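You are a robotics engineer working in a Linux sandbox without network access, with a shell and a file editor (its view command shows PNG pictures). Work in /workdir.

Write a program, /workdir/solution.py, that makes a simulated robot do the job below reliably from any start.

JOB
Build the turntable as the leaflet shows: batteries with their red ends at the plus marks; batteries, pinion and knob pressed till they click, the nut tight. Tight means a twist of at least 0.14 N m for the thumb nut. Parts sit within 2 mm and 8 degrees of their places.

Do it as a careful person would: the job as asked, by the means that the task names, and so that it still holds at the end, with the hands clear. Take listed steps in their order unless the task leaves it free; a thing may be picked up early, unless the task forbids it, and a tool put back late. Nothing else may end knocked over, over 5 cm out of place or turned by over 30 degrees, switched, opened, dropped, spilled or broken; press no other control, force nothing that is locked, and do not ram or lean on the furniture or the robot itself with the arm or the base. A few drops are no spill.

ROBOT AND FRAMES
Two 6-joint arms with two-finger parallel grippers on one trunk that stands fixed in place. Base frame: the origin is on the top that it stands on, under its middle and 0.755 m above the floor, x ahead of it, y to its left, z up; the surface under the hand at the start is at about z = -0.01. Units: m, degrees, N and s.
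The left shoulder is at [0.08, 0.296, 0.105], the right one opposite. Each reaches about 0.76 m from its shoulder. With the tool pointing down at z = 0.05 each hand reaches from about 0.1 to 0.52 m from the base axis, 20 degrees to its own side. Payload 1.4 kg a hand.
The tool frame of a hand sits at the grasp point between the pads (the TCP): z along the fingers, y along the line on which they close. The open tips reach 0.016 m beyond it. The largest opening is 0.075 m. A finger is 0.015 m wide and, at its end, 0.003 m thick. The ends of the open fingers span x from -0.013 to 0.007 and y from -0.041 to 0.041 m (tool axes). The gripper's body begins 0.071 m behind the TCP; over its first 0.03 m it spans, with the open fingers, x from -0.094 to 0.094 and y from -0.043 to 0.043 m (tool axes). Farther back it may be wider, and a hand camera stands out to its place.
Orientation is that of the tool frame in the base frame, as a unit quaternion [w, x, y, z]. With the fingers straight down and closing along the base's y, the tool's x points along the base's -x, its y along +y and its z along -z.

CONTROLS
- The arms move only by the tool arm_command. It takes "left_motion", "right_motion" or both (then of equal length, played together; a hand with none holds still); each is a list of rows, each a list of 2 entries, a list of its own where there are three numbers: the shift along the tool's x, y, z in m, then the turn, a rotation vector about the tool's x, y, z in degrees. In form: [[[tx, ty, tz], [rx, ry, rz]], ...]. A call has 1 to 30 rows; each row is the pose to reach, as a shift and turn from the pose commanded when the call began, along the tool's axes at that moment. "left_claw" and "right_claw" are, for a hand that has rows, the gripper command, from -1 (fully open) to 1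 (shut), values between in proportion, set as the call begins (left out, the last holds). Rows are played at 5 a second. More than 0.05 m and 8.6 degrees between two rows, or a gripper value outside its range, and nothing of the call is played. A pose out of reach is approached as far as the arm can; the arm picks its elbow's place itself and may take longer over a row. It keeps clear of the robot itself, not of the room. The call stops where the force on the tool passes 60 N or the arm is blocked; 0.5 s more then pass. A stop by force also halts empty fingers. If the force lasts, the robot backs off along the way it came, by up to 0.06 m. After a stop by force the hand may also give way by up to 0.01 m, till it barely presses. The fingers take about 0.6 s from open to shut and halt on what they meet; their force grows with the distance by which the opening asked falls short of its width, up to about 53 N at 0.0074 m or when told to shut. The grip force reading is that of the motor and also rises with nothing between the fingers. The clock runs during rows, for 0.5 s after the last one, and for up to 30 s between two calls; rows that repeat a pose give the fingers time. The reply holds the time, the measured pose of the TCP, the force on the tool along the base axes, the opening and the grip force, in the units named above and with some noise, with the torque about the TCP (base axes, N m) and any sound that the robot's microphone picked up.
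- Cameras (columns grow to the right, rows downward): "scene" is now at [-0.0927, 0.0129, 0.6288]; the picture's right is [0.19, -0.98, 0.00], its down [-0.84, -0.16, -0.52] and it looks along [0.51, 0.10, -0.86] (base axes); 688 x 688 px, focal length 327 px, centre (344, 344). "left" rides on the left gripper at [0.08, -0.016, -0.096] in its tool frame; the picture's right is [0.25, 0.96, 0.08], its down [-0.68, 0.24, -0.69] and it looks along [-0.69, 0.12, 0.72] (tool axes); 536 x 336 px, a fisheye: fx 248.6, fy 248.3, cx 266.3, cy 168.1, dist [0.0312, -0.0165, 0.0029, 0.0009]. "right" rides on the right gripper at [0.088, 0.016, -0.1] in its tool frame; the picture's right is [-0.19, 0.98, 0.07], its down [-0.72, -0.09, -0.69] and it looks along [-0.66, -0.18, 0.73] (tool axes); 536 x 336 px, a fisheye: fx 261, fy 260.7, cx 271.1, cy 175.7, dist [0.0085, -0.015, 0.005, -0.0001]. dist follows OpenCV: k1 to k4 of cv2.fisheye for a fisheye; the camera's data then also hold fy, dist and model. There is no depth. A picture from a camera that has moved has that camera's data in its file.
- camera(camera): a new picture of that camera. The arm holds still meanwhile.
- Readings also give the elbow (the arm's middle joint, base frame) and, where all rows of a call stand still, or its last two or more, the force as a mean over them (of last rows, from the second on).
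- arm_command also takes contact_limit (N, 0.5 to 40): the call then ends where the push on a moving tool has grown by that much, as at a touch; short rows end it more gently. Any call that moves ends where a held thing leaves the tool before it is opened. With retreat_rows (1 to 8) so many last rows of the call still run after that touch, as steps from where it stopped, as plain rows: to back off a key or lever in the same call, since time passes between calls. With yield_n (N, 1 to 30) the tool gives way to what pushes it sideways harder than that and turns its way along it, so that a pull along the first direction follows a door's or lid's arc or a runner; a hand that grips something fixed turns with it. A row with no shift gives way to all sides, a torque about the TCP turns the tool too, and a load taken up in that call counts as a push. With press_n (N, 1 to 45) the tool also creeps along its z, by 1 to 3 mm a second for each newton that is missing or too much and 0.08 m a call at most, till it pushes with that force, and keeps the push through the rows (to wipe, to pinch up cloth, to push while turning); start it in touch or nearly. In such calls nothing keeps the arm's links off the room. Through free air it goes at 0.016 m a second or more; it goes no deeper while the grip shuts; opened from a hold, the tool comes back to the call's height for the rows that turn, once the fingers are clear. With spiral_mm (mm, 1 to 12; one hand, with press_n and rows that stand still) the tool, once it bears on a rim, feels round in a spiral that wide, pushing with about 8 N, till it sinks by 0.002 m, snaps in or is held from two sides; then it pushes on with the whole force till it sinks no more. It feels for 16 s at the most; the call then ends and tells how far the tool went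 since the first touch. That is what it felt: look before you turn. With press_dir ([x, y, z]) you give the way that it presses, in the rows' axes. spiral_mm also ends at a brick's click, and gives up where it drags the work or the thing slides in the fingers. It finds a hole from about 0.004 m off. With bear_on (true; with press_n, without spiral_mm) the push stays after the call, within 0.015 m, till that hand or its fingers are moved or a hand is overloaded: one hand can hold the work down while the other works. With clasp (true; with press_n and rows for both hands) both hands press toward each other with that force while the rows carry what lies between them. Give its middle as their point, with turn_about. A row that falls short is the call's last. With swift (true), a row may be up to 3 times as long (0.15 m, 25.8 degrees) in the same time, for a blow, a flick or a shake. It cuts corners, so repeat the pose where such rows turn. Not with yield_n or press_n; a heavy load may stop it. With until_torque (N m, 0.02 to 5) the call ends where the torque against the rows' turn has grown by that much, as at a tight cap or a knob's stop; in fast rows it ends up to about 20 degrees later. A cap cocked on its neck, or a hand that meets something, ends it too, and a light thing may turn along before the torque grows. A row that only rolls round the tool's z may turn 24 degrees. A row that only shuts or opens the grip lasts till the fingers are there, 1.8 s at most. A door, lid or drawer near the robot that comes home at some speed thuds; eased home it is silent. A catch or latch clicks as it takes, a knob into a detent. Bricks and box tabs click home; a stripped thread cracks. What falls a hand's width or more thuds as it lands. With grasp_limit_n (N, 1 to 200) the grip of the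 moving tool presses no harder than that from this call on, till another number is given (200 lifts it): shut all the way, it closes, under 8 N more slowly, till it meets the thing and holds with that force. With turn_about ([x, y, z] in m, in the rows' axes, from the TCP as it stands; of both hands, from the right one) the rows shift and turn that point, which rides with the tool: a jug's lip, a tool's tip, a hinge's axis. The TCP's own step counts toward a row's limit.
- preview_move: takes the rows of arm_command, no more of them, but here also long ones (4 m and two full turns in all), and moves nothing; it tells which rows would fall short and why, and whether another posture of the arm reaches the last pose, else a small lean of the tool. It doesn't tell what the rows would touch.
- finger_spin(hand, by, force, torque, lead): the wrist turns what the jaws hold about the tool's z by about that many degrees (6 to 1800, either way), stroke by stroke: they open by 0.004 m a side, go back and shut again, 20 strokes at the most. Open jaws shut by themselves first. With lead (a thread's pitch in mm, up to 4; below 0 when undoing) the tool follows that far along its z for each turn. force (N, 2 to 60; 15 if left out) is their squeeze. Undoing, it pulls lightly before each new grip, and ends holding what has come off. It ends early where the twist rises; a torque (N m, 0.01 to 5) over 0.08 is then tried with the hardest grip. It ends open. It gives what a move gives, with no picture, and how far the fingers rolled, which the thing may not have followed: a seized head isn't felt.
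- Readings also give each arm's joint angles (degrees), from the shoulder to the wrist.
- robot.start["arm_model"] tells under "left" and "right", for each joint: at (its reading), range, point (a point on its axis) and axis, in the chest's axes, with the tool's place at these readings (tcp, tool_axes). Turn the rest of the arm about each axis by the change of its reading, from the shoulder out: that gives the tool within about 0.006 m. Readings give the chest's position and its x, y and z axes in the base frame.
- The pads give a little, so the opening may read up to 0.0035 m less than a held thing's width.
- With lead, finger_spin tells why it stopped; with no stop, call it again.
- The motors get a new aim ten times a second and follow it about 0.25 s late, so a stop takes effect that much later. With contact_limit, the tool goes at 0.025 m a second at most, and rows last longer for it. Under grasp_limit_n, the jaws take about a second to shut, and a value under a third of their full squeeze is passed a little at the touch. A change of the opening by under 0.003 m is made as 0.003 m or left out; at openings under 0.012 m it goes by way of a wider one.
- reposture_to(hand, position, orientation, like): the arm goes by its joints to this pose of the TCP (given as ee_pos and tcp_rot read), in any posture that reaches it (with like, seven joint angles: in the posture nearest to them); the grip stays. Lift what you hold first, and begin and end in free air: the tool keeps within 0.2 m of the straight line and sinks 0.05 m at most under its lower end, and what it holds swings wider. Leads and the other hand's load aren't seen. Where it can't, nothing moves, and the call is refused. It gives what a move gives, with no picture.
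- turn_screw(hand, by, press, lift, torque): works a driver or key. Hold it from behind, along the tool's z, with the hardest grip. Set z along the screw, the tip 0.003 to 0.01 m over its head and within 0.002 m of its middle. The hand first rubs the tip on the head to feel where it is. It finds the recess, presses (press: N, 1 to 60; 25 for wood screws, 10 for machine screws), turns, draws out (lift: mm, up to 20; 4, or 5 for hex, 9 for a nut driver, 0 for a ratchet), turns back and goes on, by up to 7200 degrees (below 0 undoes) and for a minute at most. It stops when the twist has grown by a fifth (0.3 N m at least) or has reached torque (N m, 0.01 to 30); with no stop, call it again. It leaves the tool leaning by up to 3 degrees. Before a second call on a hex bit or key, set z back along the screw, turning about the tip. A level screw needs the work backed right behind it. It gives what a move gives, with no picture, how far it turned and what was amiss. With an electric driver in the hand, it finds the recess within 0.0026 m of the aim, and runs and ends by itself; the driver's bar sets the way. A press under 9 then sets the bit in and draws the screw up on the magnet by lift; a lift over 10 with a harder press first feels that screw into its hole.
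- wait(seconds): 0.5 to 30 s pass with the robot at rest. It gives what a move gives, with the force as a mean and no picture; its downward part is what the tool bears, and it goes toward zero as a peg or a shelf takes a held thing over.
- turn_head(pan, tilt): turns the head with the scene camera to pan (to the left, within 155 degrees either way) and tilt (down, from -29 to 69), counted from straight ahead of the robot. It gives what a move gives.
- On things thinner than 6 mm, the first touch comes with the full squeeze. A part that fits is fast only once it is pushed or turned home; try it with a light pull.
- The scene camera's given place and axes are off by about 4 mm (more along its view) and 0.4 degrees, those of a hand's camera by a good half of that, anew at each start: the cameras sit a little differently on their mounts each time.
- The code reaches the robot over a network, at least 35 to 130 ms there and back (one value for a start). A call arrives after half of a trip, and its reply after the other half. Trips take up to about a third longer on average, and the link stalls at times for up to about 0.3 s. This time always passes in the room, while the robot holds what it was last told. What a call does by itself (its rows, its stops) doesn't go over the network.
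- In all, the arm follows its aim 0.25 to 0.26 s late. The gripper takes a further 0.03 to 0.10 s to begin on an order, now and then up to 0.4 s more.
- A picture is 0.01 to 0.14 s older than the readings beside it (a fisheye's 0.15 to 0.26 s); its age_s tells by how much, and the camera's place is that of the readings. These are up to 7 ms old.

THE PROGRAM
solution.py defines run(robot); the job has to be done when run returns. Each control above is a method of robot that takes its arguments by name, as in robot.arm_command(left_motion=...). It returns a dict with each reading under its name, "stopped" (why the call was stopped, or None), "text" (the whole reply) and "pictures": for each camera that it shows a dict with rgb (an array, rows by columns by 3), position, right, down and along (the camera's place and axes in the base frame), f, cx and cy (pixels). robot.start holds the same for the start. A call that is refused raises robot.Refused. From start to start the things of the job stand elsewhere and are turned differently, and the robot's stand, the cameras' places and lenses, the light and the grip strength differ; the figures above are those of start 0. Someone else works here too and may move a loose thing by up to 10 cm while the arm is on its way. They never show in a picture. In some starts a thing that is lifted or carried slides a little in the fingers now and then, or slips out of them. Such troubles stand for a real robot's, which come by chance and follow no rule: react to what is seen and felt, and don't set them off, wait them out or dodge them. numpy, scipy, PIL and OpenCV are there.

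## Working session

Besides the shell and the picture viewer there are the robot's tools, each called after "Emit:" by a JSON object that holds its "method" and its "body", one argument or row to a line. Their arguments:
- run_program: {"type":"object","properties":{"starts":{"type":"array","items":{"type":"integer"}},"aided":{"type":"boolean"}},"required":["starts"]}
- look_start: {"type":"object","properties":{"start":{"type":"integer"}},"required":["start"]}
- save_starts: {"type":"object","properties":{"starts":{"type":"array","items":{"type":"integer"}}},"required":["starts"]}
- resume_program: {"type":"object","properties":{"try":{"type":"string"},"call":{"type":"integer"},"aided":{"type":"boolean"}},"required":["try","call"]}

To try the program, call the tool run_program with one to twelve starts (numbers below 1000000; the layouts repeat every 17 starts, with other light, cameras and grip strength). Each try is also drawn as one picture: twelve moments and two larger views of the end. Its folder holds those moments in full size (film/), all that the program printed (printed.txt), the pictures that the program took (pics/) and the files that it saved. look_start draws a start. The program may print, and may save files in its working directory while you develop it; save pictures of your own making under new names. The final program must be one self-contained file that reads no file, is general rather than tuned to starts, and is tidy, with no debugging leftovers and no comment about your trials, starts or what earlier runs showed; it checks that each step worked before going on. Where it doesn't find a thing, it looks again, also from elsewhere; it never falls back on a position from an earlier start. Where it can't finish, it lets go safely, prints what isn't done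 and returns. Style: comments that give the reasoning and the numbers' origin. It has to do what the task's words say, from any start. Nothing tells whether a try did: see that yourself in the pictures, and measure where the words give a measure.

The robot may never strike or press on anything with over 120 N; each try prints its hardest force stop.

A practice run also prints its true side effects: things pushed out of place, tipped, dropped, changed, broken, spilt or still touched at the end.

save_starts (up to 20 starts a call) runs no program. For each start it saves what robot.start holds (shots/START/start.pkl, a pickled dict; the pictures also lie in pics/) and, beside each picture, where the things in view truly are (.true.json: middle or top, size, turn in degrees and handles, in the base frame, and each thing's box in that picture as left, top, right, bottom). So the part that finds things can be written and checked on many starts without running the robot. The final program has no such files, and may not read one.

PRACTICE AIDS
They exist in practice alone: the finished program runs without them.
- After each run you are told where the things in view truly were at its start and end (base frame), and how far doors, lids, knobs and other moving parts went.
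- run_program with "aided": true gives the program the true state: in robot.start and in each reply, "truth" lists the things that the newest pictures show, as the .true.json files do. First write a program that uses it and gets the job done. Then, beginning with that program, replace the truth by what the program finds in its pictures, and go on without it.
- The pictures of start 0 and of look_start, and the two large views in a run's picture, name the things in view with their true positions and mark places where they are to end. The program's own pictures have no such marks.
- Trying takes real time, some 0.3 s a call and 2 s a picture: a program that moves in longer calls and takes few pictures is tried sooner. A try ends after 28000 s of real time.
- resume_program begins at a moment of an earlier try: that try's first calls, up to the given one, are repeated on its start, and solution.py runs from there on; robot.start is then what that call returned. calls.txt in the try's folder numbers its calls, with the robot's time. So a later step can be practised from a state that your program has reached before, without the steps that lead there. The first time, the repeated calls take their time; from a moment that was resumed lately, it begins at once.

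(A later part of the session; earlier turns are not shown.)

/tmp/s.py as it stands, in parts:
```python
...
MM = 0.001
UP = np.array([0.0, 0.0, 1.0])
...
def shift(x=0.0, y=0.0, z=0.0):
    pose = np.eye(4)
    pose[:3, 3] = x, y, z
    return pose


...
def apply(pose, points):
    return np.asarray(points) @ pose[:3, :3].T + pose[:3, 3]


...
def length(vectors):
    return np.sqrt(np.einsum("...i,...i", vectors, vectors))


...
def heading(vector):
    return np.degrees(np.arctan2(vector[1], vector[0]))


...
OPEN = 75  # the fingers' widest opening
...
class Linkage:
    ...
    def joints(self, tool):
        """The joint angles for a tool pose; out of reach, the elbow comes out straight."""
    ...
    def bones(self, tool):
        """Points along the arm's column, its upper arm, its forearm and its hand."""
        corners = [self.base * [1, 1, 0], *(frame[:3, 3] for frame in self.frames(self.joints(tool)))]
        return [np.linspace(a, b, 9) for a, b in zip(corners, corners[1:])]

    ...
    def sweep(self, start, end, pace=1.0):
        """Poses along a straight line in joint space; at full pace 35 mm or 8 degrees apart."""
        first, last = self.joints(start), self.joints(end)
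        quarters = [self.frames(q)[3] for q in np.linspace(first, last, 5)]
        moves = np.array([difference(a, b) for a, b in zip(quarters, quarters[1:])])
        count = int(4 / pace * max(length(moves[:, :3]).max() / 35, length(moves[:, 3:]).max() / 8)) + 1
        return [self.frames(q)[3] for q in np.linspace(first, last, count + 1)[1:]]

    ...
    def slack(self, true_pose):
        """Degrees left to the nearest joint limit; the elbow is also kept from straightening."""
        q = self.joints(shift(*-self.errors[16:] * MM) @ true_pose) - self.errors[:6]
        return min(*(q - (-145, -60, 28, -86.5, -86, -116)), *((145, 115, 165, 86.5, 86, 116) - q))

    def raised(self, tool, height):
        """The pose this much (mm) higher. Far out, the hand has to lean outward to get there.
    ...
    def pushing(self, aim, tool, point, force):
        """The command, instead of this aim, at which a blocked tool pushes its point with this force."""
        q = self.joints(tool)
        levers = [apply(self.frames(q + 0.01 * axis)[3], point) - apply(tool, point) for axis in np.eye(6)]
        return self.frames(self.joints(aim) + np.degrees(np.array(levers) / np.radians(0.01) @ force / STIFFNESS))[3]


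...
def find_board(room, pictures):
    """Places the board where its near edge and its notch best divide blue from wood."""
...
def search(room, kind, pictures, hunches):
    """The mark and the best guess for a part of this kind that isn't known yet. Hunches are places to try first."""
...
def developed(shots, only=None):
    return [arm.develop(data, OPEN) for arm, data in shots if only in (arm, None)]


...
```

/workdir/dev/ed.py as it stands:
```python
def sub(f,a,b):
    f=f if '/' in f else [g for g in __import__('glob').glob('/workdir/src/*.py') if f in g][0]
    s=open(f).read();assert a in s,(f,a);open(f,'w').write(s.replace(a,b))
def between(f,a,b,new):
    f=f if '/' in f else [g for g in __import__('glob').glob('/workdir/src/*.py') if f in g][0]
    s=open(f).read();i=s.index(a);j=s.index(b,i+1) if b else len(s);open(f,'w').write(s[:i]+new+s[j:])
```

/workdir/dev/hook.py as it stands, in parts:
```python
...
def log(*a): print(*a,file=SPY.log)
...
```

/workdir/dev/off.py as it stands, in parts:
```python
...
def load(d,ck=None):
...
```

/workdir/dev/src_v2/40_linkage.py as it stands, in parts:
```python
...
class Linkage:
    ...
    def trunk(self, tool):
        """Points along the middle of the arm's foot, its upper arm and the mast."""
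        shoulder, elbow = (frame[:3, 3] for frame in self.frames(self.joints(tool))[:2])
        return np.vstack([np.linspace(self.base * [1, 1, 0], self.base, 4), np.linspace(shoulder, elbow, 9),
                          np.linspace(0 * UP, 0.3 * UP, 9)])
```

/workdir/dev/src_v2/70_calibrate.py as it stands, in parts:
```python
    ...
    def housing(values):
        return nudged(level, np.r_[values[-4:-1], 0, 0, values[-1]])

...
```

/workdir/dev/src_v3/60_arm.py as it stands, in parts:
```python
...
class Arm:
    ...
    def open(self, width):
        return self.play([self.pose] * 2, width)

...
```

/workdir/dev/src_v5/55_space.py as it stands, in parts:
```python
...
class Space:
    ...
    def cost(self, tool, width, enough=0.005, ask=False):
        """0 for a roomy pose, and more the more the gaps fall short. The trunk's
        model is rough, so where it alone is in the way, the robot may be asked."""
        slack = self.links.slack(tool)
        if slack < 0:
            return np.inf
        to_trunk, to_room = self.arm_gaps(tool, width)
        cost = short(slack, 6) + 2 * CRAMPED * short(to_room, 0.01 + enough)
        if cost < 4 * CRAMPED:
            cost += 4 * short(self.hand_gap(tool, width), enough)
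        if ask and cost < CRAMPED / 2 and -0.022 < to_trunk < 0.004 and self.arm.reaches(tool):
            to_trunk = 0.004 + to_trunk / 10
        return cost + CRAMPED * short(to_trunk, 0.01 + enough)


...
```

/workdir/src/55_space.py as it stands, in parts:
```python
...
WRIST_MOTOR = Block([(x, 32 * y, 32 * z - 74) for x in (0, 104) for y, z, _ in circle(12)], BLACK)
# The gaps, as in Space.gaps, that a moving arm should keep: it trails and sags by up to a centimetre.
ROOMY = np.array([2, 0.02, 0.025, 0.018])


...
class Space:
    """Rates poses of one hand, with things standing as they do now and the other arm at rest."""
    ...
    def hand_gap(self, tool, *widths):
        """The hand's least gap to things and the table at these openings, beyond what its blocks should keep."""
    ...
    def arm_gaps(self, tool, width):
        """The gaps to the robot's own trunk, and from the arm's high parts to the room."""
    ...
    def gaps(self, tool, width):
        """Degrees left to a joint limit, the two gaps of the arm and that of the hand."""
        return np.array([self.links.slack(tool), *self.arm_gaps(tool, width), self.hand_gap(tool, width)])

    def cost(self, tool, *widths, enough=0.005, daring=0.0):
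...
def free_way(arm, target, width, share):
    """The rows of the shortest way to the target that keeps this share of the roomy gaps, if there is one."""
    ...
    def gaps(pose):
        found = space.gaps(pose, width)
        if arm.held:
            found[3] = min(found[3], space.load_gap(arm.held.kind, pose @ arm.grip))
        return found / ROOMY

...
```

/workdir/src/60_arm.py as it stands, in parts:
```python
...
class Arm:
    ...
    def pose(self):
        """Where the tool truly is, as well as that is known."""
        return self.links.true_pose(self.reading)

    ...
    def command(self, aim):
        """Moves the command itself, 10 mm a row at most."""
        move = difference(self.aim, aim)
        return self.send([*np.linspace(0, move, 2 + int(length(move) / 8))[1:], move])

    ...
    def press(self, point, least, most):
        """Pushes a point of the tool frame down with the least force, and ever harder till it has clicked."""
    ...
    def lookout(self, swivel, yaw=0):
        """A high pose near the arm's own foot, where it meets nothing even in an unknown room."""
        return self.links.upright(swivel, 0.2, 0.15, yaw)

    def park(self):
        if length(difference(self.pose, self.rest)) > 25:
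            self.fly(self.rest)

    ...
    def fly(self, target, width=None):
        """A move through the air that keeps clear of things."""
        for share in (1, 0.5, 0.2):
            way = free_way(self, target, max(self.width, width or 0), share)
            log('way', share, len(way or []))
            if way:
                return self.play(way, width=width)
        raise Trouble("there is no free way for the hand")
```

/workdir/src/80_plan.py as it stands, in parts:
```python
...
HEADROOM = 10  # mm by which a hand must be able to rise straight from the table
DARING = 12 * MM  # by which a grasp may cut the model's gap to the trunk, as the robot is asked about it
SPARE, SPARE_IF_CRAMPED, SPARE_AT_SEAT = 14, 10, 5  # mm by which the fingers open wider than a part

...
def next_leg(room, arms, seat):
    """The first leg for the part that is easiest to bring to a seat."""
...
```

```bash
cd /workdir && cat > /tmp/d1.py <<'E'
import sys;sys.path.insert(0,'/workdir/dev')
from off import *
job=pickle.load(open('/workdir/runs/052_start67/ck366.pkl','rb'));room=job.room;arm=job.arms[0]
print(arm.side,arm.pose[:3,3],arm.other.pose[:3,3])
for a in job.arms: a.spare=lambda t,w:16
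leg=next_leg(room,job.arms,job.seats[0])
sp=Space(arm)
print('here',sp.gaps(arm.pose,38)/ROOMY, arm.links.joints(arm.pose))
for h in (0,10,20,40,60,80,120):
    t=arm.links.raised(leg.tool,h);print(h,sp.gaps(t,38)/ROOMY,arm.links.joints(t))
t=arm.links.raised(leg.tool,40)
for p in arm.links.sweep(arm.pose,t,.4): print(p[:3,3],sp.gaps(p,38)/ROOMY)
column, upper_arm, forearm, _ = arm.links.bones(leg.tool)
D=length(forearm[:, None] - sp.trunk);print(D.min(),np.unravel_index(D.argmin(),D.shape),forearm,sp.trunk[np.unravel_index(D.argmin(),D.shape)[1]])
for s in (1,.5,.2): print(len(free_way(arm,t,38,s)))
E
python /tmp/d1.py
```

```text
left [ 0.17 -0.12  0.14] [ 0.26 -0.3   0.15]
here [0.89 0.11 4.   2.22] [-73.72  39.62  46.83  83.41  -0.12  15.54]
0 [7.08 0.28 4.   0.38] [-76.66  45.5   63.73  70.76  -0.01  72.71]
10 [6.03 0.28 4.   0.38] [-76.66  45.28  61.84  72.87  -0.01  72.71]
20 [4.95 0.28 4.   0.75] [-76.66  45.16  59.77  75.06  -0.01  72.71]
40 [2.65 0.29 4.   1.23] [-76.66  45.29  55.01  79.7   -0.01  72.71]
60 [1.16 0.42 4.   2.22] [-76.62  44.53  51.74  82.73  -0.11  72.67]
80 [1.58 0.32 4.   2.22] [-76.52  41.25  52.8   81.96  -0.4   72.58]
120 [1.06 0.27 4.   2.22] [-76.33  37.09  50.82  83.12  -0.91  72.45]
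[ 0.17 -0.12  0.14] [0.99 0.07 4.   2.22]
[ 0.16 -0.12  0.13] [1.08 0.03 4.   2.22]
[ 0.16 -0.12  0.13] [1.18 0.15 4.   2.22]
[ 0.16 -0.12  0.12] [1.28 0.31 4.   2.22]
[ 0.15 -0.12  0.12] [1.37 0.32 4.   2.22]
[ 0.15 -0.12  0.12] [1.47 0.26 4.   2.22]
[ 0.15 -0.13  0.11] [1.57 0.2  4.   2.22]
[ 0.14 -0.13  0.11] [1.67 0.14 4.   2.22]
[ 0.14 -0.13  0.1 ] [1.76 0.4  4.   2.22]
[ 0.14 -0.13  0.1 ] [1.86 0.41 4.   2.22]
[ 0.14 -0.13  0.1 ] [1.96 0.46 4.   2.22]
[ 0.13 -0.13  0.09] [2.06 0.2  4.   2.22]
[ 0.13 -0.14  0.09] [ 2.16 -0.08  4.    2.22]
[ 0.13 -0.14  0.08] [ 2.26 -0.39  4.    2.18]
[ 0.13 -0.14  0.08] [ 2.35 -0.07  4.    1.94]
[ 0.13 -0.14  0.07] [2.45 0.35 4.   1.71]
[ 0.12 -0.14  0.07] [2.55 0.35 4.   1.47]
[ 0.12 -0.14  0.07] [2.65 0.29 4.   1.23]
0.1577454923042446 (np.int64(2), np.int64(8)) [[ 0.11  0.1   0.29]
 [ 0.12  0.07  0.29]
 [ 0.12  0.04  0.28]
 [ 0.13  0.01  0.28]
 [ 0.14 -0.02  0.28]
 [ 0.14 -0.06  0.28]
 [ 0.15 -0.09  0.27]
 [ 0.16 -0.12  0.27]
 [ 0.17 -0.15  0.27]] [-0.02  0.    0.23]
0
0
0
```

```bash
cd /workdir && grep -n "rest\b\|lookout" src/*.py; grep -n "WALL" src/*.py; cat > /tmp/d2.py <<'E'
import sys;sys.path.insert(0,'/workdir/dev')
from off import *
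seen=set()
for d in sorted(glob.glob('/workdir/runs/04[5-9]_*')+glob.glob('/workdir/runs/05*_*'))[::-1]:
    L=int(d.split('start')[1])%17
    fs=sorted(glob.glob(d+'/ck*.pkl'),key=lambda f:int(f.split('ck')[-1][:-4]))
    if L in seen or not fs: continue
    try: job=pickle.load(open(fs[0],'rb'))
    except Exception as e: continue
    seen.add(L)
    A={a.side:a for a in job.arms}
    print(L,d[-12:],job.room.board.pose[:2,3],round(heading(job.room.board.pose[:3,0])),'R',[round(Space(A['right']).arm_gaps(A['right'].lookout(s),75)[1]*1e3) for s in (0,-10,-20,-30,-40)],'L',[round(Space(A['left']).arm_gaps(A['left'].lookout(s),75)[1]*1e3) for s in (0,20,40,60)], job.room.housing.pose[:2,3])
E
python /tmp/d2.py | sort -n
```

```text
src/20_solids.py:103:        """The distance of the nearest of many points, if that is under the cap."""
src/40_linkage.py:102:        """Degrees left to the nearest joint limit; the elbow is also kept from straightening."""
src/55_space.py:65:    """Rates poses of one hand, with things standing as they do now and the other arm at rest."""
src/55_space.py:72:        self.trunk = np.vstack([MAST, *arm.other.links.bones(arm.other.rest)])
src/55_space.py:78:        # Only what lies within 0.04 m of the hand's bounding box is of interest.
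src/60_arm.py:27:        self.rest = self.lookout(40 if side == "left" else 0)
src/60_arm.py:84:        not from where the soft joints have come to rest, so rows taken from the reading also cancel the sag."""
src/60_arm.py:104:            self.fly(self.rest, width)
src/60_arm.py:174:    def lookout(self, swivel, yaw=0):
src/60_arm.py:179:        if length(difference(self.pose, self.rest)) > 25:
src/60_arm.py:180:            self.fly(self.rest)
src/65_search.py:134:    """The ways in which a part may rest with this body of it over a place."""
src/65_search.py:151:def lay_to_rest(room, part):
src/65_search.py:154:    nearest = UP * np.sign(axis[2]) if abs(axis[2]) > 0.7 else unit(axis * [1, 1, 0])
src/65_search.py:155:    if np.radians(angle_between(axis, nearest)) * part.kind.reach < (5 if room.is_flat_under(part) else 2.5) * MM:
src/65_search.py:156:        part.pose = about(part.middle, swing(axis, nearest)) @ part.pose
src/75_survey.py:8:    """Pictures from the lookouts, as (arm, data). The right arm only turns its hand toward its wall."""
src/75_survey.py:9:    lookouts = {"left": [(swivel, 0) for swivel in (-70, -50, -25, 0, 25, 50, 75, 100)],
src/75_survey.py:13:        for swivel, yaw in lookouts[arm.side]:
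src/75_survey.py:14:            view = arm.lookout(swivel, yaw + offset)
src/75_survey.py:28:        arm.play(arm.links.sweep(arm.pose, arm.lookout(arm.links.joints(arm.pose)[0])), width=OPEN)
src/75_survey.py:123:            lay_to_rest(room, part)
src/25_models.py:120:BOARD_THICKNESS, TABLE_EDGE, BACK_WALL, SIDE_WALLS = 9, -380, 183, 603
src/50_room.py:69:        return np.minimum(BACK_WALL - x, SIDE_WALLS - abs(y)) * MM
1 /052_start35 [0.38 0.09] 0 R [100, 95, 48, 6, -41] L [74, 82, 100, 81] [0.33 0.14]
2 /052_start36 [0.33 0.19] 5 R [53, 4, -40, -85, -128] L [41, 37, 65, 100] [0.28 0.22]
4 /050_start72 [0.35 0.15] 0 R [88, 38, -9, -51, -98] L [55, 64, 97, 100] [0.3  0.19]
5 /047_start56 [0.35 0.1 ] -4 R [99, 91, 42, -1, -47] L [64, 78, 100, 96] [0.31 0.14]
6 /050_start74 [0.36 0.15] 2 R [88, 39, -7, -51, -96] L [60, 67, 97, 100] [0.31 0.19]
7 /050_start75 [0.32 0.17] 6 R [68, 20, -24, -70, -112] L [32, 31, 58, 100] [0.27 0.21]
8 /051_start25 [0.36 0.12] -4 R [100, 73, 24, -20, -65] L [72, 86, 100, 100] [0.32 0.16]
9 /047_start77 [0.33 0.18] 5 R [59, 10, -34, -79, -122] L [42, 42, 69, 100] [0.29 0.22]
10 /051_start27 [0.36 0.14] -4 R [87, 53, 5, -39, -85] L [66, 79, 100, 100] [0.31 0.18]
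11 /051_start79 [0.34 0.12] -2 R [100, 65, 18, -25, -71] L [54, 65, 100, 100] [0.3  0.17]
12 051_start199 [0.31 0.15] -2 R [67, 42, -6, -49, -95] L [35, 49, 84, 100] [0.27 0.19]
13 051_start166 [0.39 0.1 ] -6 R [100, 83, 34, -10, -55] L [90, 100, 100, 100] [0.34 0.15]
14 /050_start65 [0.35 0.16] -4 R [65, 34, -15, -59, -104] L [63, 74, 100, 100] [0.3 0.2]
15 /050_start66 [0.33 0.18] 4 R [58, 9, -36, -81, -124] L [40, 43, 70, 100] [0.28 0.22]
16 /052_start84 [0.35 0.13] -2 R [100, 63, 15, -28, -74] L [58, 69, 100, 100] [0.3  0.17]
```

```bash
cd /workdir && cat src/70_cal* src/75_surv*
```

```text
# ----------------------------------------------------------------------------
# Calibration: the fingers show how a camera sits on its hand, and a big part,
# seen from many sides, how the hand's true pose differs from its readings.
# ----------------------------------------------------------------------------

def calibrate_mount(arm):
    picture = arm.look()
    solids, tool = picture.hand
    # The camera's given place is good to 2.3 mm. Its turn can't be told from a shift here.
    fit = Fit(picture, solids, tool, spread(2.3, 2.3, 0.1, 0.1), start=slid(picture, solids, tool, (), 15))
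    log('mount', arm.side, difference(tool, fit.pose), fit.support)
    arm.mount = inverse(fit.pose) @ picture.pose


def viewpoint(arm, point, height, yaw, pitch=0.0, roll=0.0, sight=27.0):
    """The tool pose, this high above a point, from which the camera sees it clear of the fingers.

    yaw counts from the direction in which the arm reaches out; pitch leans the fingers
    away from the camera; sight is the angle between the line of sight and the fingers.
    """
    tool = turn(z=heading(point - arm.links.base) + yaw) @ turn(y=-pitch) @ turn(x=roll) @ DOWN
    eye = apply(tool, arm.mount[:3, 3] * [1, 0, 1])
    ray = apply(tool @ turn(y=-sight), UP)
    return placed(tool, point - eye + ray * (height + eye[2]) / ray[2])


def solve_links(arms, sightings):
    """Fits the arms' errors, and the poses of the parts that they saw lying level.

    A sighting holds the arm, its reading, the part, its pose in the tool frame and a weight matrix.
    """
    parts = list(dict.fromkeys(part for _, _, part, _, _ in sightings))
    split = 2 * len(Linkage.USUAL)

    def unpack(values):
        errors, moves = values[:split].reshape(2, -1), values[split:].reshape(-1, 4)
        return (dict(zip(arms, errors)),
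                {part: nudged(part.pose, np.r_[move[:3], 0, 0, move[3]]) for part, move in zip(parts, moves)})

    def misfit(values):
        errors, poses = unpack(values)
        return np.concatenate([*(weight @ difference(poses[part], arm.links.true_pose(reading, errors[arm]) @ seen)
                                 for arm, reading, part, seen, weight in sightings),
                               *(arm.links.oddity(errors[arm]) for arm in arms), values[split:] / 40])

    start = np.concatenate([*(arm.links.errors for arm in arms), np.zeros(4 * len(parts))])
    result = least_squares(misfit, start, loss="soft_l1", f_scale=2, max_nfev=6)
    errors, poses = unpack(result.x)
    log('links', result.x, result.fun[:6 * len(sightings)].reshape(-1, 6).std(0))
    for arm in arms:
        arm.links.errors = errors[arm]
    for part in parts:
        part.pose = poses[part]


def varied_views(arm, point, count):
    """Roomy tool poses that look at a point, with joint angles as different as can be."""
    space = Space(arm)
    views = [viewpoint(arm, point, *view) for view in itertools.product(
        (0.09, 0.13), range(-100, 101, 25), (-15, 0, 20, 35), (-20, 0, 20), (22, 34))]
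    views = [view for view in views if space.cost(view, OPEN, enough=0.035) < 1]
    # The arm's big joints count double, as they move the hand farther.
    joints = np.array([arm.links.joints(view) for view in views]).reshape(-1, 6) * [2, 2, 2, 1, 1, 0.5]
    chosen = [length(joints - joints.mean(0)).argmin()] if views else []
    while len(chosen) < min(count, len(views)):
        chosen.append(length(joints[:, None] - joints[chosen]).min(1).argmax())
    return [views[i] for i in chosen[:1] + sorted(chosen[1:], key=lambda i: joints[i, 5])]


def calibrate_links(room, arms, platter):
    """Each arm looks at the big part that is nearer to it; the housing also ties the two together."""
    near, far = sorted(arms, key=lambda arm: length(arm.links.base - room.housing.middle))
    sightings = []
    for arm, part, count in ((near, room.housing, 10), (far, platter, 8), (far, room.housing, 4)):
        for view in varied_views(arm, apply(part.pose, 0.02 * UP), count):
            with contextlib.suppress(Trouble):
                arm.travel(view)
            fit = sight(room, part, arm.look(), spread(30, 30, 6, 10), slide=40)
            if fit.support > 0.6 and fit.count > 60:
                # Backlash adds about 1 mm and 0.2 degrees to the doubt of the fit itself.
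                weight = np.linalg.inv(np.linalg.cholesky(fit.doubt + spread(1, 1, 0.2, 0.2)))
                sightings.append((arm, arm.reading, part, inverse(arm.pose) @ fit.pose, weight))
                solve_links(arms, sightings)


# ----------------------------------------------------------------------------
# Getting to know the table.
# ----------------------------------------------------------------------------

def look_round(arms, offset):
    """Pictures from the lookouts, as (arm, data). The right arm only turns its hand toward its wall."""
    lookouts = {"left": [(swivel, 0) for swivel in (-70, -50, -25, 0, 25, 50, 75, 100)],
                "right": [(70, 0), (50, 0), (25, 0), (10, -90), (10, -45), (0, 0)]}
    shots = []
    for arm in arms:
        for swivel, yaw in lookouts[arm.side]:
            view = arm.lookout(swivel, yaw + offset)
            arm.play(arm.links.sweep(arm.pose, view) + [view])
            arm.look()
            shots.append((arm, arm.data))
    return shots


def developed(shots, only=None):
    return [arm.develop(data, OPEN) for arm, data in shots if only in (arm, None)]


def get_bearings(room, arms):
    """Finds the board, the housing and the platter, and calibrates the arms on them. Returns the pictures."""
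    for arm in arms:
        arm.play(arm.links.sweep(arm.pose, arm.lookout(arm.links.joints(arm.pose)[0])), width=OPEN)
        calibrate_mount(arm)
    shots = []
    for offset in (0, 20, -20):
        shots += look_round(arms, offset)
        find_board(room, developed(shots))
        for arm in arms:
            balance_colours(arm, developed(shots, arm))
        room.housing = find_big(room, HOUSING, developed(shots))
        platter = find_big(room, PLATTER, developed(shots))
        if room.housing and platter:
            break
    else:
        raise Defeat("the housing or the platter isn't to be seen")
    room.parts += [room.housing, platter]
    calibrate_links(room, arms, platter)
    room.board.pose[2, 3] = room.housing.pose[2, 3]
    find_board(room, developed(shots))
    return developed(shots)


def photograph(arms, point, height, side=UP):
    """A list with a picture of a point, taken from about this side; empty if no arm gets there."""
    for arm in sorted(arms, key=lambda arm: length(arm.links.base - point)):
        options, space = [], Space(arm)
        for yaw, pitch, roll, angle in itertools.product(
                range(-120, 121, 20), (-20, 0, 20, 35), (-25, 0, 25), (22, 32)):
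            view = viewpoint(arm, point, height, yaw, pitch, roll, angle)
            off_side = angle_between((view @ arm.mount)[:3, 3] - point, side)
            options.append((length(np.array([off_side / 25, pitch / 25, roll / 25, yaw / 150])) ** 2, view))
        _, view = cheapest(options, lambda view: 2 * space.cost(view, OPEN, enough=0.025), limit=2 * CRAMPED)
        if view is not None:
            with contextlib.suppress(Trouble):
                arm.travel(view, OPEN)
                return [arm.look()]
    log('no view', point)
    return []


def survey(room, arms, stagger=0.0):
    """Pictures all over the open table, in a winding order. Each covers about 0.15 m each way."""
    spots = np.array([(x, y + stagger, 0) for row, y in enumerate(np.linspace(-0.5, 0.5, 8))
                      for x in np.linspace(-0.27, 0.1, 4)[::(-1) ** row] - stagger / 2])
    spots = [spot for spot in apply(room.board.pose, spots)
             if room.is_open(spot) and all(length((spot - arm.links.base)[:2]) > 0.09 for arm in arms)]
    return [picture for spot in spots for picture in photograph(arms, spot, 0.125)]


def close_ups(arms, point, sides):
    return [picture for side in sides for picture in photograph(arms, point, 0.075, side)]


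def hollowness(kind, pose, picture):
    """How much darker than its rim the middle of a part's underside is."""
    middle, rim = (np.median(picture.colours_at(apply(pose, radius * circle(12))))
                   for radius in (1.5 * MM, 0.75 * kind.radius))
    return np.log((rim + 0.05) / (middle + 0.05))


def glint(kind, pose, picture):
    """How much a small spot near a part's top outshines what is round it."""
    spots = cv2.morphologyEx(np.log(picture.smooth + 0.1), cv2.MORPH_TOPHAT, np.ones((5, 5))).max(-1)
    near = np.mgrid[-3:4, -3:4, -3:8].reshape(3, 1, -1).T + kind.top * UP
    return picture.sample(picture.pixels(apply(pose, near * MM)), spots).max()


def tell_ends(room, arms, part):
    """A lying knob or post has about the same outline either way round. But the knob has a dark hole in its
    underside and the post a glinting ball on its top. Good views of either give 0.5 to 0.8, others under 0.4."""
    kind, evidence = part.kind, 0
    cue, flip = hollowness if kind is KNOB else glint, about(UP * kind.top * MM / 2, turn(x=180))
    for yaw in (0, 180, 35, 215, -35, 145):
        for picture in close_ups(arms, part.middle, [UP + 1.5 * apply(turn(z=yaw), part.pose[:3, 2])]):
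            fit = sight(room, part, picture, part.spread(4, 1, 2, 6), slide=10)
            if fit.support > 0.55:
                part.pose = fit.pose
            evidence += np.maximum(0, [cue(kind, pose, picture) for pose in (fit.pose, fit.pose @ flip)]) ** 2 @ (1, -1)
            log('ends', round(evidence, 2), round(fit.support, 2))
        if abs(evidence) > 0.7 ** 2:
            break
    if evidence < 0:
        part.pose = part.pose @ flip


def find(room, arms, kind, pictures):
    """Adds one more part of a kind to the room. A doubtful guess gets close pictures, and after
    every two of those the table is photographed anew. The list of pictures grows."""
    hunches = []
    # The more pictures have failed to show anything better, the less of a mark a guess needs.
    for attempt, needed in enumerate((SURE, 0.54, 0.5, 0.47, 0.44, 0.42, 0.4, 0.37, 0.34)):
        mark, part = search(room, kind, pictures, hunches)
        log('FIND', kind.name, attempt, round(mark, 2), part and part.middle * 1e3, part and part.pose[:3, 2])
        if mark > needed:
            if kind in (KNOB, POST) and part.pose[2, 2] < 0.7:
                tell_ends(room, arms, part)
            lay_to_rest(room, part)
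            room.parts.append(part)
            return
        if part and attempt % 3 < 2:
            hunches.insert(0, part.middle)
            pictures += close_ups(arms, part.middle, UP + apply(turn(z=70 * attempt), [(0, 0.8, 0), (0, -0.8, 0)]))
        else:
            pictures += survey(room, arms, 0.07 * np.cos(attempt))
    raise Defeat(f"a {kind.name} isn't to be seen")


def find_again(room, arms, part):
    """Looks for a part that has been moved or has fallen, beginning round its last place."""
    room.parts = [other for other in room.parts if other is not part]
    room.missed.append(part.middle)
    middle = np.r_[part.middle[:2], room.level]
    pictures = [picture for spot in (middle, *(middle + 0.08 * circle(8)[::2]))
                for picture in photograph(arms, spot, 0.125)]
    if part is room.housing or part.kind is PLATTER:
        found = find_big(room, part.kind, pictures) or find_big(room, part.kind, survey(room, arms))
        if not found:
            raise Trouble(f"the {part.kind.name} isn't to be seen")
        room.parts.append(part)
        room.place(part, found.pose)
    else:
        find(room, arms, part.kind, pictures)


def find_plus_sides(room, pictures):
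    """For each bay, the side in y that is redder: there are the plus mark and a red end plate."""
    sides = []
    for x in BAYS:
        redness = 0
        patch = np.array(list(itertools.product(range(x - 5, x + 6, 2), range(26, 46, 2), [FLOOR]))) * MM
        ends = [apply(room.housing.pose, patch * [1, side, 1]) for side in (1, -1)]
        for picture in pictures:
            if picture.sees(np.vstack(ends)).all():
                change = (picture.colours_at(ends[0]) - picture.colours_at(ends[1])).mean(0)
                redness += change @ [2, -1, -1] / length(picture.eye - ends[0][0]) ** 4
        log('redness', redness)
        sides.append(1 if redness > 0 else -1)
    return sides
```

```bash
cd /workdir && cat > /tmp/e1.py <<'E'
import sys;sys.path.insert(0,'/workdir/dev')
from ed import *
sub('55_',"""# The gaps, as in Space.gaps, that a moving arm should keep: it trails and sags by up to a centimetre.
ROOMY = np.array([2, 0.02, 0.025, 0.018])
""","""DARING = 12 * MM  # by which the model's gap to the trunk may be cut at need, as the robot guards that itself
# The gaps, as in Space.gaps, that a moving arm should keep: it trails and sags by up to a centimetre.
ROOMY = np.array([2, 0.02 + DARING, 0.025, 0.018])
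""")
sub('55_',"""        return np.array([self.links.slack(tool), *self.arm_gaps(tool, width), self.hand_gap(tool, width)])
""","""        to_trunk, to_room = self.arm_gaps(tool, width)
        return np.array([self.links.slack(tool), to_trunk + DARING, to_room, self.hand_gap(tool, width)])
""")
sub('80_',"""DARING = 12 * MM  # by which a grasp may cut the model's gap to the trunk, as the robot is asked about it
""","")
sub('60_',"for share in (1, 0.5, 0.2):","for share in (1, 0.5, 0.2, 0):")
sub('60_',"""    def park(self):
""","""    def choose_rest(self):
        \"\"\"An arm at rest is turned away from the other one as far as its wall allows.\"\"\"
        space = Space(self)
        rests = [self.lookout(np.sign(self.links.base[1]) * swivel) for swivel in range(40, 0, -2)]
        self.rest = next((rest for rest in rests if space.arm_gaps(rest, OPEN)[1] > 0.045), self.rest)

    def park(self):
""")
sub('75_',"""    find_board(room, developed(shots))
    return developed(shots)""","""    find_board(room, developed(shots))
    for arm in arms:
        arm.choose_rest()
    return developed(shots)""")
E
python /tmp/e1.py; cat dev/lib.py; sed -i 's/^for s in (1,.5,.2)/for s in (1,.5,.2,0)/' /tmp/d1.py; python /tmp/d1.py | tail -4; sed -i 's/^leg=next_leg/[a.choose_rest() for a in job.arms];leg=next_leg/' /tmp/d1.py; python /tmp/d1.py
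```

```text
# dev access to the sources as one namespace
import glob,os,sys,pickle,time,json
os.environ.setdefault('OPENBLAS_NUM_THREADS','1')
for _f in sorted(glob.glob('/workdir/src/*.py'))+['/workdir/dev/hook.py']: exec(compile(open(_f).read(),_f,'exec'))
campose=camera_pose;readpose=read_pose
def spy(robot,n=0):
    global SPY
    SPY=Spy(robot,n);return SPY
def shots(f):
    f=open(f,'rb');out=[]
    while True:
        try: out.append(pickle.load(f))
        except Exception: return out
def save(f,rgb):
    if rgb.dtype!=np.uint8: rgb=np.clip(rgb*255,0,255).astype(np.uint8)
    cv2.imwrite(f,rgb[...,::-1] if rgb.ndim==3 else rgb)
def draw(pic,items,size=420,pad=14,box=None,text=None,both=False):
    """items: list of pixel arrays"""
    allp=np.vstack(items) if box is None else np.array(box,float)
    if not len(allp): allp=np.array([[0,0],[536,336]])
    c=(allp.min(0)+allp.max(0))/2;h=(allp.max(0)-allp.min(0)).max()/2+pad;k=size/(2*h)
    M=np.array([[k,0,size/2-k*c[0]],[0,k,size/2-k*c[1]]])
    im=np.clip(cv2.warpAffine(pic.smooth,M,(size,size),flags=cv2.INTER_CUBIC)*255,0,255).astype(np.uint8);raw=im.copy()
    for px,col in zip(items,[(0,255,0),(255,0,255),(0,255,255),(255,255,0)]*9):
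        for p in px: cv2.circle(im,tuple(((p*k+M[:,2])*16).astype(int).tolist()),12,col,-1,cv2.LINE_AA,4)
    if text: cv2.putText(im,text,(3,14),0,.45,(255,255,0),1)
    return np.hstack([raw,im]) if both else im
def tile(ims,cols):
    ims=list(ims)
    while len(ims)%cols: ims.append(np.zeros_like(ims[0]))
    return np.vstack([np.hstack(ims[k:k+cols]) for k in range(0,len(ims),cols)])
0
0
10
8
left [ 0.17 -0.12  0.14] [ 0.26 -0.3   0.15]
here [0.89 0.59 4.   2.22] [-73.72  39.62  46.83  83.41  -0.12  15.54]
0 [4.28 0.75 4.   0.39] [-78.53  52.56  51.1   76.34  -0.01  38.57]
10 [3.12 0.75 4.   0.39] [-78.53  52.64  48.67  78.68  -0.01  38.57]
20 [1.88 0.75 4.   0.75] [-78.53  52.89  45.93  81.17  -0.01  38.57]
40 [1.54 0.68 4.   1.23] [-78.48  50.42  45.64  81.93  -0.14  38.53]
60 [1.03 0.64 4.   2.22] [-78.44  48.35  44.62  83.03  -0.26  38.5 ]
80 [1.51 0.6  4.   2.22] [-78.37  44.95  45.9   82.15  -0.46  38.45]
120 [2.03 0.68 4.   2.22] [-78.22  39.28  46.5   81.23  -0.87  38.37]
[ 0.16 -0.12  0.13] [0.98 0.77 4.   2.22]
[ 0.16 -0.13  0.12] [1.07 0.72 4.   2.22]
[ 0.15 -0.13  0.11] [1.17 0.77 4.   2.22]
[ 0.14 -0.13  0.1 ] [1.26 0.88 4.   2.22]
[ 0.14 -0.14  0.09] [1.35 0.83 4.   2.22]
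[ 0.13 -0.14  0.08] [1.45 0.77 4.   1.83]
[ 0.12 -0.14  0.07] [1.54 0.68 4.   1.23]
0.14466318030395175 (np.int64(2), np.int64(8)) [[ 0.11  0.07  0.27]
 [ 0.11  0.04  0.27]
 [ 0.12  0.01  0.27]
 [ 0.12 -0.02  0.27]
 [ 0.13 -0.05  0.27]
 [ 0.14 -0.08  0.27]
 [ 0.14 -0.11  0.27]
 [ 0.15 -0.14  0.27]
 [ 0.16 -0.17  0.27]] [-0.02  0.    0.23]
0
4
4
4
```

```bash
cd /workdir && grep -n "TROUBLE" runs/052_start84/log.txt | head -3; W=170 dev/tr 052_start84 1 32 6
```

```text
368:TROUBLE stopped in row 4 (left hand): the force on the tool passed its limit at 96 N (the readings are from after the stop); the commanded pose is now the measured one
644:TROUBLE there is no free way for the hand
653:TROUBLE there is no free way for the hand
slid? 0.76 84 [-0.05 -0.08 0.34 -0.03 0.94 0.01]
load battery [-26.87 0.24 12.2 ] [1. 0. -0.01] [-0.16 0.24 0.17 -0.24 0.69 -0. ] 0.71 84
PECK hover [0.95 0.8 5.22]
 #159 t332.9 l 10 [1.1 3. 6.6] -> [275.1 171.3 38.9] F [0.5, 0.3, 0.6] w 13.6 60.0 
 #160 t333.9 l 2 [0.1 0.7 2.4] -> [274.9 170.6 36.3] F [0.7, 0.0, 1.3] w 13.6 59.8 
 #161 t334.9 l 2 [0.1 0.7 2.4] -> [275.3 170.8 35.6] F [0.0, 1.2, 3.5] w 13.6 59.8 
slid? 0.57 80 [-0.14 0.05 0.22 -0.16 0.63 0. ]
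load battery [-27.21 0.13 12.29] [1. -0. -0.] [-0.26 0.13 -0.16 0.02 0.45 -0. ] 0.59 80
PECK [0. 0.] [0.23 0.2 -5.07] 1.8 [0. 1.2 3.5]
 #163 t336.2 l 2 [-0.1 -0.5 -1.7] -> [275.3 170.8 35.6] F [-1.3, 1.1, 1.7] w 13.6 59.9 
 #164 t337.2 l 2 [0.3 0.7 2.4] -> [275.4 170.8 35.5] F [-0.9, 0.3, 3.8] w 13.6 59.4 
 #165 t338.2 l 2 [0.3 0.8 2.4] -> [275.5 170.7 35.1] F [-1.1, 1.5, 5.2] w 13.6 60.1 
slid? 0.59 79 [-0.35 0.09 0.07 0.13 0.74 -0. ]
load battery [-27.25 0.26 12.3 ] [1. 0. -0.] [-0.27 0.26 -0.21 -0.02 0.47 -0. ] 0.58 74
LOWER [0.3 0.24 6.52] 4.5 [-1.1 1.5 5.2]
 #167 t339.6 l 2 [-0.1 -1.3 -4.3] -> [275.3 170.6 35.3] F [-1.1, 2.4, 2.0] w 13.6 60.4 
PRESS False
 #168 t341.0 l 3 [0. 0. 0.] {'claw': 0.49} -> [275.5 170.7 35.3] F [0.7, -0.7, 0.4] w 18.5 0.0 
 #169 t342.4 l 4 [-1.5 -13.2 -43.2] -> [274. 171.3 75.7] F [0.6, 1.4, -1.4] w 18.5 0.0 
 #170 t344.0 l 4 [0. 0. 0.] {'claw': 0.89} -> [274.3 171.5 76.2] F [0.8, 0.1, -1.4] w 4.9 0.0 
 #171 t344.9 l 2 [-0.6 4.8 14.9] -> [275.4 171.8 64.7] F [0.4, 0.2, 0.1] w 4.9 0.0 
 #172 t345.9 l 2 [-0.6 2.5 3.6] -> [273.6 172.6 60.2] F [-0.5, -0.6, 0.9] w 4.9 0.1 
 #173 t346.9 l 2 [0.3 2.3 9.4] -> [274.3 172.4 51.3] F [-0.3, -1.1, 1.0] w 4.9 0.1 
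 #174 t347.9 l 2 [0.1 0.7 2.4] -> [274.9 172.2 48.1] F [0.4, -0.6, 0.2] w 4.9 0.0 
 #175 t348.9 l 2 [0.1 0.7 2.4] -> [275.1 172.4 47.4] F [-1.2, 0.6, 2.4] w 4.9 0.4 
 #176 t349.9 l 2 [0.1 0.7 2.4] -> [275.2 172.3 47.1] F [-1.6, 1.8, 5.5] w 4.9 0.0 
 #177 t350.9 l 2 [-0.1 -1.2 -3.9] -> [275.1 172.5 47.3] F [-1.3, -0.1, 1.9] w 4.9 0.1 
 #178 t352.3 l 4 [-7.7 18.2 7.8] -> [272.5 173.1 45.5] F [-2.0, 0.7, 5.7] w 4.9 0.1 
 #179 t353.6 l 4 [-7.4 18. 7.8] -> [271. 173.2 44.7] F [0.5, 0.0, 9.5] w 4.9 0.0 
 #180 t355.1 l 4 [-7.2 17.9 7.7] -> [268.8 173.9 41.8] F [1.2, -0.5, 13.1] w 5.3 1.8 
 #181 t356.4 l 4 [-7. 17.7 7.6] -> [268.5 175.3 40.1] F [2.1, -1.9, 15.4] w 5.3 3.0 
 #182 t357.8 l 4 [-6.7 17.5 7.5] -> [251.2 180.6 28.9] F [-2.7, 2.8, 6.0] w 4.9 0.1 stopped in row 4 (left hand): the force on the tool passed its limit at 96 N (the read
TROUBLE stopped in row 4 (left hand): the force on the tool passed its limit at 96 N (the readings are from after the stop); the commanded pose is now the measured one
 #183 t359.2 l 4 [-2.7 -7.7 -39.3] -> [249.6 182.2 63.7] F [0.7, -0.6, -1.7] w 4.9 0.1 stops so far: 1, the hardest at 96 N
CHECKPOINT battery 183 t 359.2 cpu 95 09:59:01
plan battery [411.62 -170.2 11.09] 1 12.9 [[404.0, -147.0, 11.0], (1, -90.0, 25.0), [296.0, -90.0, 3.0], (0, -90.0, 25.0), [251.0, 197.0, 23.0]]
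first grasp 4.8 z [0.2 0.06 -0.98] y [0.93 0.31 0.21] 28
plan battery [463.34 -151.37 11.09] 1 inf []
 #184 t363.6 l 12 [-245.5 39.9 -73.8] -> [211.9 424.1 150.4] F [-1.1, -1.2, -1.3] w 4.9 0.0 stops so far: 1, the hardest at 96 N
```

```bash
cd /workdir && cat > /tmp/d3.py <<'E'
import re,glob,numpy as np
for f in sorted(glob.glob('/workdir/runs/05[12]_*/log.txt')):
    L=open(f).read().split('\n');out=[]
    for i,l in enumerate(L):
        if l.startswith('NOTE push_home') or l.startswith('PRESS'):
            j=i-2;P=[]
            while L[j].startswith('  #') and '->' in L[j]:
                m=re.search(r' (\d+) \[([^\]]*)\].*-> \[([^\]]*)\] F \[([^\]]*)\]',L[j]);P.append((int(m[1]),np.array(m[3].split(),float),np.array(m[4].split(','),float)))
                if int(m[1])==2: break
                j-=1
            if len(P)>2:
                P=P[::-1];d=max(np.linalg.norm((p[1]-P[0][1])[:2]) for p in P)
                out.append(f"{'H' if 'home' in l else 'P'}{len(P)-1}:{d:.1f}/{max(p[2][2] for p in P):.0f}N")
    print(f.split('/')[-2],' '.join(out))
E
python /tmp/d3.py
```

```text
051_start166 P3:2.1/9N P4:2.2/16N P2:1.2/11N P4:1.4/20N P2:0.8/11N P2:0.5/8N P2:0.7/10N P3:1.6/15N
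051_start182 P5:2.4/19N P3:2.7/11N P2:0.6/9N
051_start19 P3:3.6/11N P2:0.6/11N
051_start199 P3:1.7/9N P3:2.7/10N P2:0.5/11N
051_start25 P3:1.5/11N P3:1.1/10N P2:0.8/12N P5:1.2/26N P2:0.5/9N P2:0.5/11N P2:1.9/11N P3:0.6/14N
051_start27 P4:6.1/13N P4:5.0/13N P3:3.2/10N P2:1.4/9N P8:4.5/32N P2:1.3/9N P2:0.8/9N P2:1.0/10N P6:2.8/26N
051_start79 P4:4.7/14N P4:2.5/14N P2:0.6/9N P2:1.3/11N P2:0.8/10N
052_start35 H3:5.0/12N H3:1.2/13N P2:1.9/10N H3:0.6/16N P2:0.5/11N P2:0.5/9N P2:0.5/11N H5:1.3/25N
052_start36 H4:24.3/11N P2:0.4/12N
052_start50 H3:6.1/12N H3:3.2/12N P2:1.3/10N H6:2.0/28N P2:0.4/11N P2:0.5/10N
052_start67 H3:6.3/11N H3:2.1/12N
052_start84 H5:3.2/20N
```

```bash
cd /workdir && grep -n "pop" runs/051_start27/log.txt | cut -c1-200; n=$(grep -n "pop" runs/051_start27/log.txt | head -1 | cut -d: -f1); sed -n "$((n-14)),$((n+5))p" runs/051_start27/log.txt | cut -c1-220; echo; n=$(grep -n "^PRESS" runs/051_start27/log.txt | head -1 | cut -d: -f1); sed -n "$((n-8)),$((n+3))p" runs/051_start27/log.txt | cut -c1-220
```

```text
817:  #431 t655.8 l 10 [-30.   14.6 -62.6]  -> [349.7 219.1  45.5] F [1.4, 0.0, 3.3] w 11.8 51.9  heard: pop
  #421 camera left
housing [ 0.12 -0.26 -0.4  -0.06 -0.05 -0.03] 0.76 1043
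slid? 0.78 32 [ 0.14  0.05 -0.07 -0.01 -0.68  0.  ]
load pinion [ 0.28  0.26 17.68] [ 0.01  0.   -1.  ] [-0.55  0.08 -0.19 -0.01 -0.03  0.  ] 0.69 32
LOWER [-0.19  0.14  0.47] 4.6 [1.4 0.1 6.9]
  #422 t643.7 l 2 [-0.5  0.3 -4.6]  -> [350.3 219.2  47.3] F [1.0, -0.1, 2.6] w 11.8 51.7  
  #423 t644.9 l 3 [ 4.3 -2.5  7.8]  -> [349.7 218.6  46.4] F [1.2, -0.5, 6.6] w 11.8 52.1  
  #424 t646.1 l 3 [ 4.4 -2.4  7.7]  -> [349.3 218.7  45.1] F [0.9, 0.1, 9.7] w 11.8 52.1  
  #425 t647.3 l 3 [ 4.4 -2.4  7.6]  -> [349.1 218.6  44.3] F [1.3, -0.1, 14.8] w 11.8 51.8  
  #426 t648.5 l 3 [ 4.5 -2.3  7.6]  -> [348.7 218.3  43.3] F [1.8, -1.1, 19.2] w 11.8 51.3  
  #427 t649.6 l 3 [ 4.6 -2.2  7.5]  -> [349.  218.3  42. ] F [0.3, 0.2, 22.3] w 11.8 52.5  
  #428 t650.8 l 3 [ 4.6 -2.2  7.5]  -> [346.5 218.8  38.2] F [2.2, 0.0, 26.5] w 11.8 51.8  
  #429 t652.0 l 3 [ 4.7 -2.1  7.4]  -> [346.2 218.4  36.7] F [3.9, -0.3, 29.7] w 11.8 52.4  
  #430 t653.2 l 3 [ 4.7 -2.1  7.4]  -> [345.9 218.2  33.2] F [3.7, 0.0, 31.8] w 11.8 51.8  heard: snap
  #431 t655.8 l 10 [-30.   14.6 -62.6]  -> [349.7 219.1  45.5] F [1.4, 0.0, 3.3] w 11.8 51.9  heard: pop
PRESS True
  #432 t657.2 l 3 [0. 0. 0.] {'claw': 0.52} -> [349.1 219.5  45. ] F [-0.4, 0.9, 0.9] w 17.6 0.3  
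  #433 t658.5 l 4 [ -4.6   2.8 -44.8]  -> [348.4 219.6  84.1] F [-0.1, 0.4, -0.1] w 17.6 0.1  
CHECKPOINT blue gear 433 t 658.5 cpu 142 09:13:37
plan blue gear [301.68 332.29   7.78] 1 2.3 [[302.0, 332.0, 1.0], (0, 0.0, 11.0), [360.0, 203.0, 29.0]]

load battery [21.75  0.   11.62] [-1.  0.  0.] [ 0.    0.   -0.13 -0.09  0.3   0.  ] 0.73 81
LOWER [ 0.57 -0.44  5.95] 4.4 [-0.7 -1.2  5.4]
  #165 t316.6 l 2 [-0.2  1.4 -4.2]  -> [281.1 164.3  43.3] F [0.2, -0.9, 2.0] w 13.2 52.3  
  #166 t318.0 l 4 [  3.9 -14.2   5.9]  -> [279.9 163.3  42.2] F [-0.3, -1.1, 5.4] w 13.2 52.0  
  #167 t319.4 l 4 [  4.1 -14.    5.9]  -> [278.8 163.   39.9] F [-0.4, -0.1, 8.7] w 13.2 52.0  
  #168 t320.6 l 3 [  4.2 -13.8   5.8]  -> [277.  162.9  39. ] F [0.4, -1.2, 13.1] w 13.2 52.1  
  #169 t321.8 l 3 [  4.4 -13.7   5.8]  -> [275.5 162.   34.1] F [1.2, -1.8, 12.8] w 13.2 51.6  heard: snap
  #170 t324.2 l 9 [-15.9  51.3 -29.7]  -> [280.4 163.8  37.6] F [1.4, -1.3, -2.0] w 13.2 52.2  
PRESS True
  #171 t325.5 l 3 [0. 0. 0.] {'claw': 0.49} -> [279.5 164.9  39.3] F [0.9, -0.5, -0.3] w 19.3 0.0  
  #172 t326.9 l 4 [ -1.9  14.5 -42.7]  -> [279.8 166.4  81.4] F [-0.1, 0.1, -1.4] w 19.3 0.2  
CHECKPOINT battery 172 t 326.9 cpu 105 09:03:25
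```

```bash
cd /workdir && cat > /tmp/e2.py <<'E'
import sys;sys.path.insert(0,'/workdir/dev')
from ed import *
between('60_',"    def press(self","    def lookout",'''    def press(self, point, least, most):
        """Pushes a point of the tool frame down with the least force, and ever harder till it has clicked."""
        start, tool = self.aim, self.reading

        def moved():
            return apply(self.reading, point) - apply(tool, point)

        for force in np.arange(5, most + 1, 5):
            # The command follows the point as it sinks, and opposes a drift sideways.
            self.command(self.links.pushing(shift(*moved() * [-0.5, -0.5, 1]) @ start, tool, point, -force * UP))
            slipping = not self.held and length(moved()[:2]) > 5 * MM
            # The robot halts at 60 N.
            if (self.clicked and force >= least) or slipping or length(self.force) > 52:
                break
        # The force is taken off where the hand is now, as going back up would pull the part out again.
        for _ in range(2):
            self.command(shift(z=moved()[2]) @ start)

''')
E
python /tmp/e2.py; grep -n "housing" runs/052_start50/log.txt | awk '{print $(NF-1),$NF}' | tail -42 | tr '\n' ';'; grep -n "TROUBLE" runs/052_start50/log.txt; cat > /tmp/d4.py <<'E'
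import re,glob,numpy as np
for f in sorted(glob.glob('/workdir/runs/05[012]_*/log.txt')+glob.glob('/workdir/runs/047_*/log.txt')):
    L=open(f).read().split('\n');out=[];cur=''
    for i,l in enumerate(L):
        if l.startswith('CHECKPOINT'): cur=l.split()[1]
        if l.startswith('housing') and cur=='platter': out.append('/'.join(l.split()[-2:]))
    print(f.split('/')[-2],' '.join(out))
E
python /tmp/d4.py
```

```text
0.7 908;0.64 906;0.65 857;0.69 975;0.7 819;0.62 819;0.61 791;0.63 765;0.68 793;0.51 86;0.41 68;it was;0.3 0.25];0.49 39;0.81 48;0.66 87;0.74 121;0.66 187;0.73 249;0.72 274;0.66 500;0.55 465;0.53 451;0.53 447;0.53 434;0.54 431;0.77 368;0.75 368;0.75 373;0.76 365;0.77 355;0.77 358;0.83 414;0.85 397;0.87 391;0.85 391;0.85 398;0.85 399;0.83 403;0.88 400;0.87 396;0.84 409;689:TROUBLE there is no free way for the hand
1438:TROUBLE the housing isn't where it was
047_start45 0.86/28 0.87/52 0.87/69 0.86/97 0.83/179 0.87/207 0.8/245
047_start46 0.88/16 0.9/39 0.89/63 0.96/81 0.84/164 0.84/221 0.87/217
047_start49 
047_start52 0.58/19 0.69/62 0.67/96 0.71/133 0.66/167 0.73/210 0.77/252 0.71/265
047_start55 0.54/76 0.6/72 0.72/83 0.68/114 0.59/170 0.64/181 0.74/168 0.72/220 0.78/261 0.76/280
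047_start56 0.0/0 1.0/13 1.0/26 0.95/38 0.92/66 0.89/87 0.88/138 0.9/173
047_start57 0.66/107 0.59/162 0.56/179 0.57/219 0.59/290 0.68/335 0.62/331
047_start58 
047_start77 0.89/9 0.94/32 0.82/49 0.93/71 0.72/162 0.78/207 0.77/233
050_start62 0.0/0 0.0/0 0.92/13 0.96/28 0.74/111 0.89/155 0.83/171
050_start63 
050_start65 0.0/0 0.74/27 0.75/56 0.75/115 0.72/176 0.75/216 0.78/245
050_start66 0.0/0 0.0/0 0.78/27 0.9/105 0.88/212 0.89/260 0.84/312
050_start72 0.38/37 0.61/44 0.53/70 0.6/88 0.77/157 0.74/204 0.75/206
050_start74 0.0/0 0.0/0 0.83/30 0.83/112 0.87/232 0.85/268 0.83/306
050_start75 
050_start80 0.0/0 1.0/10 1.0/26 0.96/46 0.93/142 0.88/176 0.88/186
050_start81 0.0/0 0.0/0 0.84/43 0.87/84 0.92/186 0.91/232 0.86/263
051_start166 0.0/0 0.77/35 0.97/61 0.9/125 0.89/207 0.91/244 0.87/259
051_start182 0.83/24 0.9/41 0.89/76 0.8/120 0.82/186 0.84/223 0.8/261
051_start19 0.0/0 0.0/0 0.86/28 0.88/92 0.89/207 0.9/237 0.85/279
051_start199 0.73/64 0.75/91 0.78/112 0.78/146 0.8/231 0.81/275 0.8/271
051_start25 0.54/13 0.73/33 0.77/60 0.81/130 0.83/207 0.81/238 0.83/243
051_start27 0.88/24 0.97/38 0.84/58 0.87/76 0.83/155 0.85/210 0.82/225
051_start79 0.96/28 0.86/51 0.84/70 0.86/100 0.75/175 0.75/221 0.79/246
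052_start35 0.6/15 0.65/54 0.71/72 0.69/118 0.72/195 0.75/227 0.78/255
052_start36 0.0/0 0.85/40 0.86/56 0.82/120 0.88/140 0.85/233 0.86/254 0.8/271
052_start50 0.51/86 0.41/68 0.49/39 0.81/48 0.66/87 0.74/121 0.66/187 0.73/249 0.72/274
052_start67 
052_start84 
```

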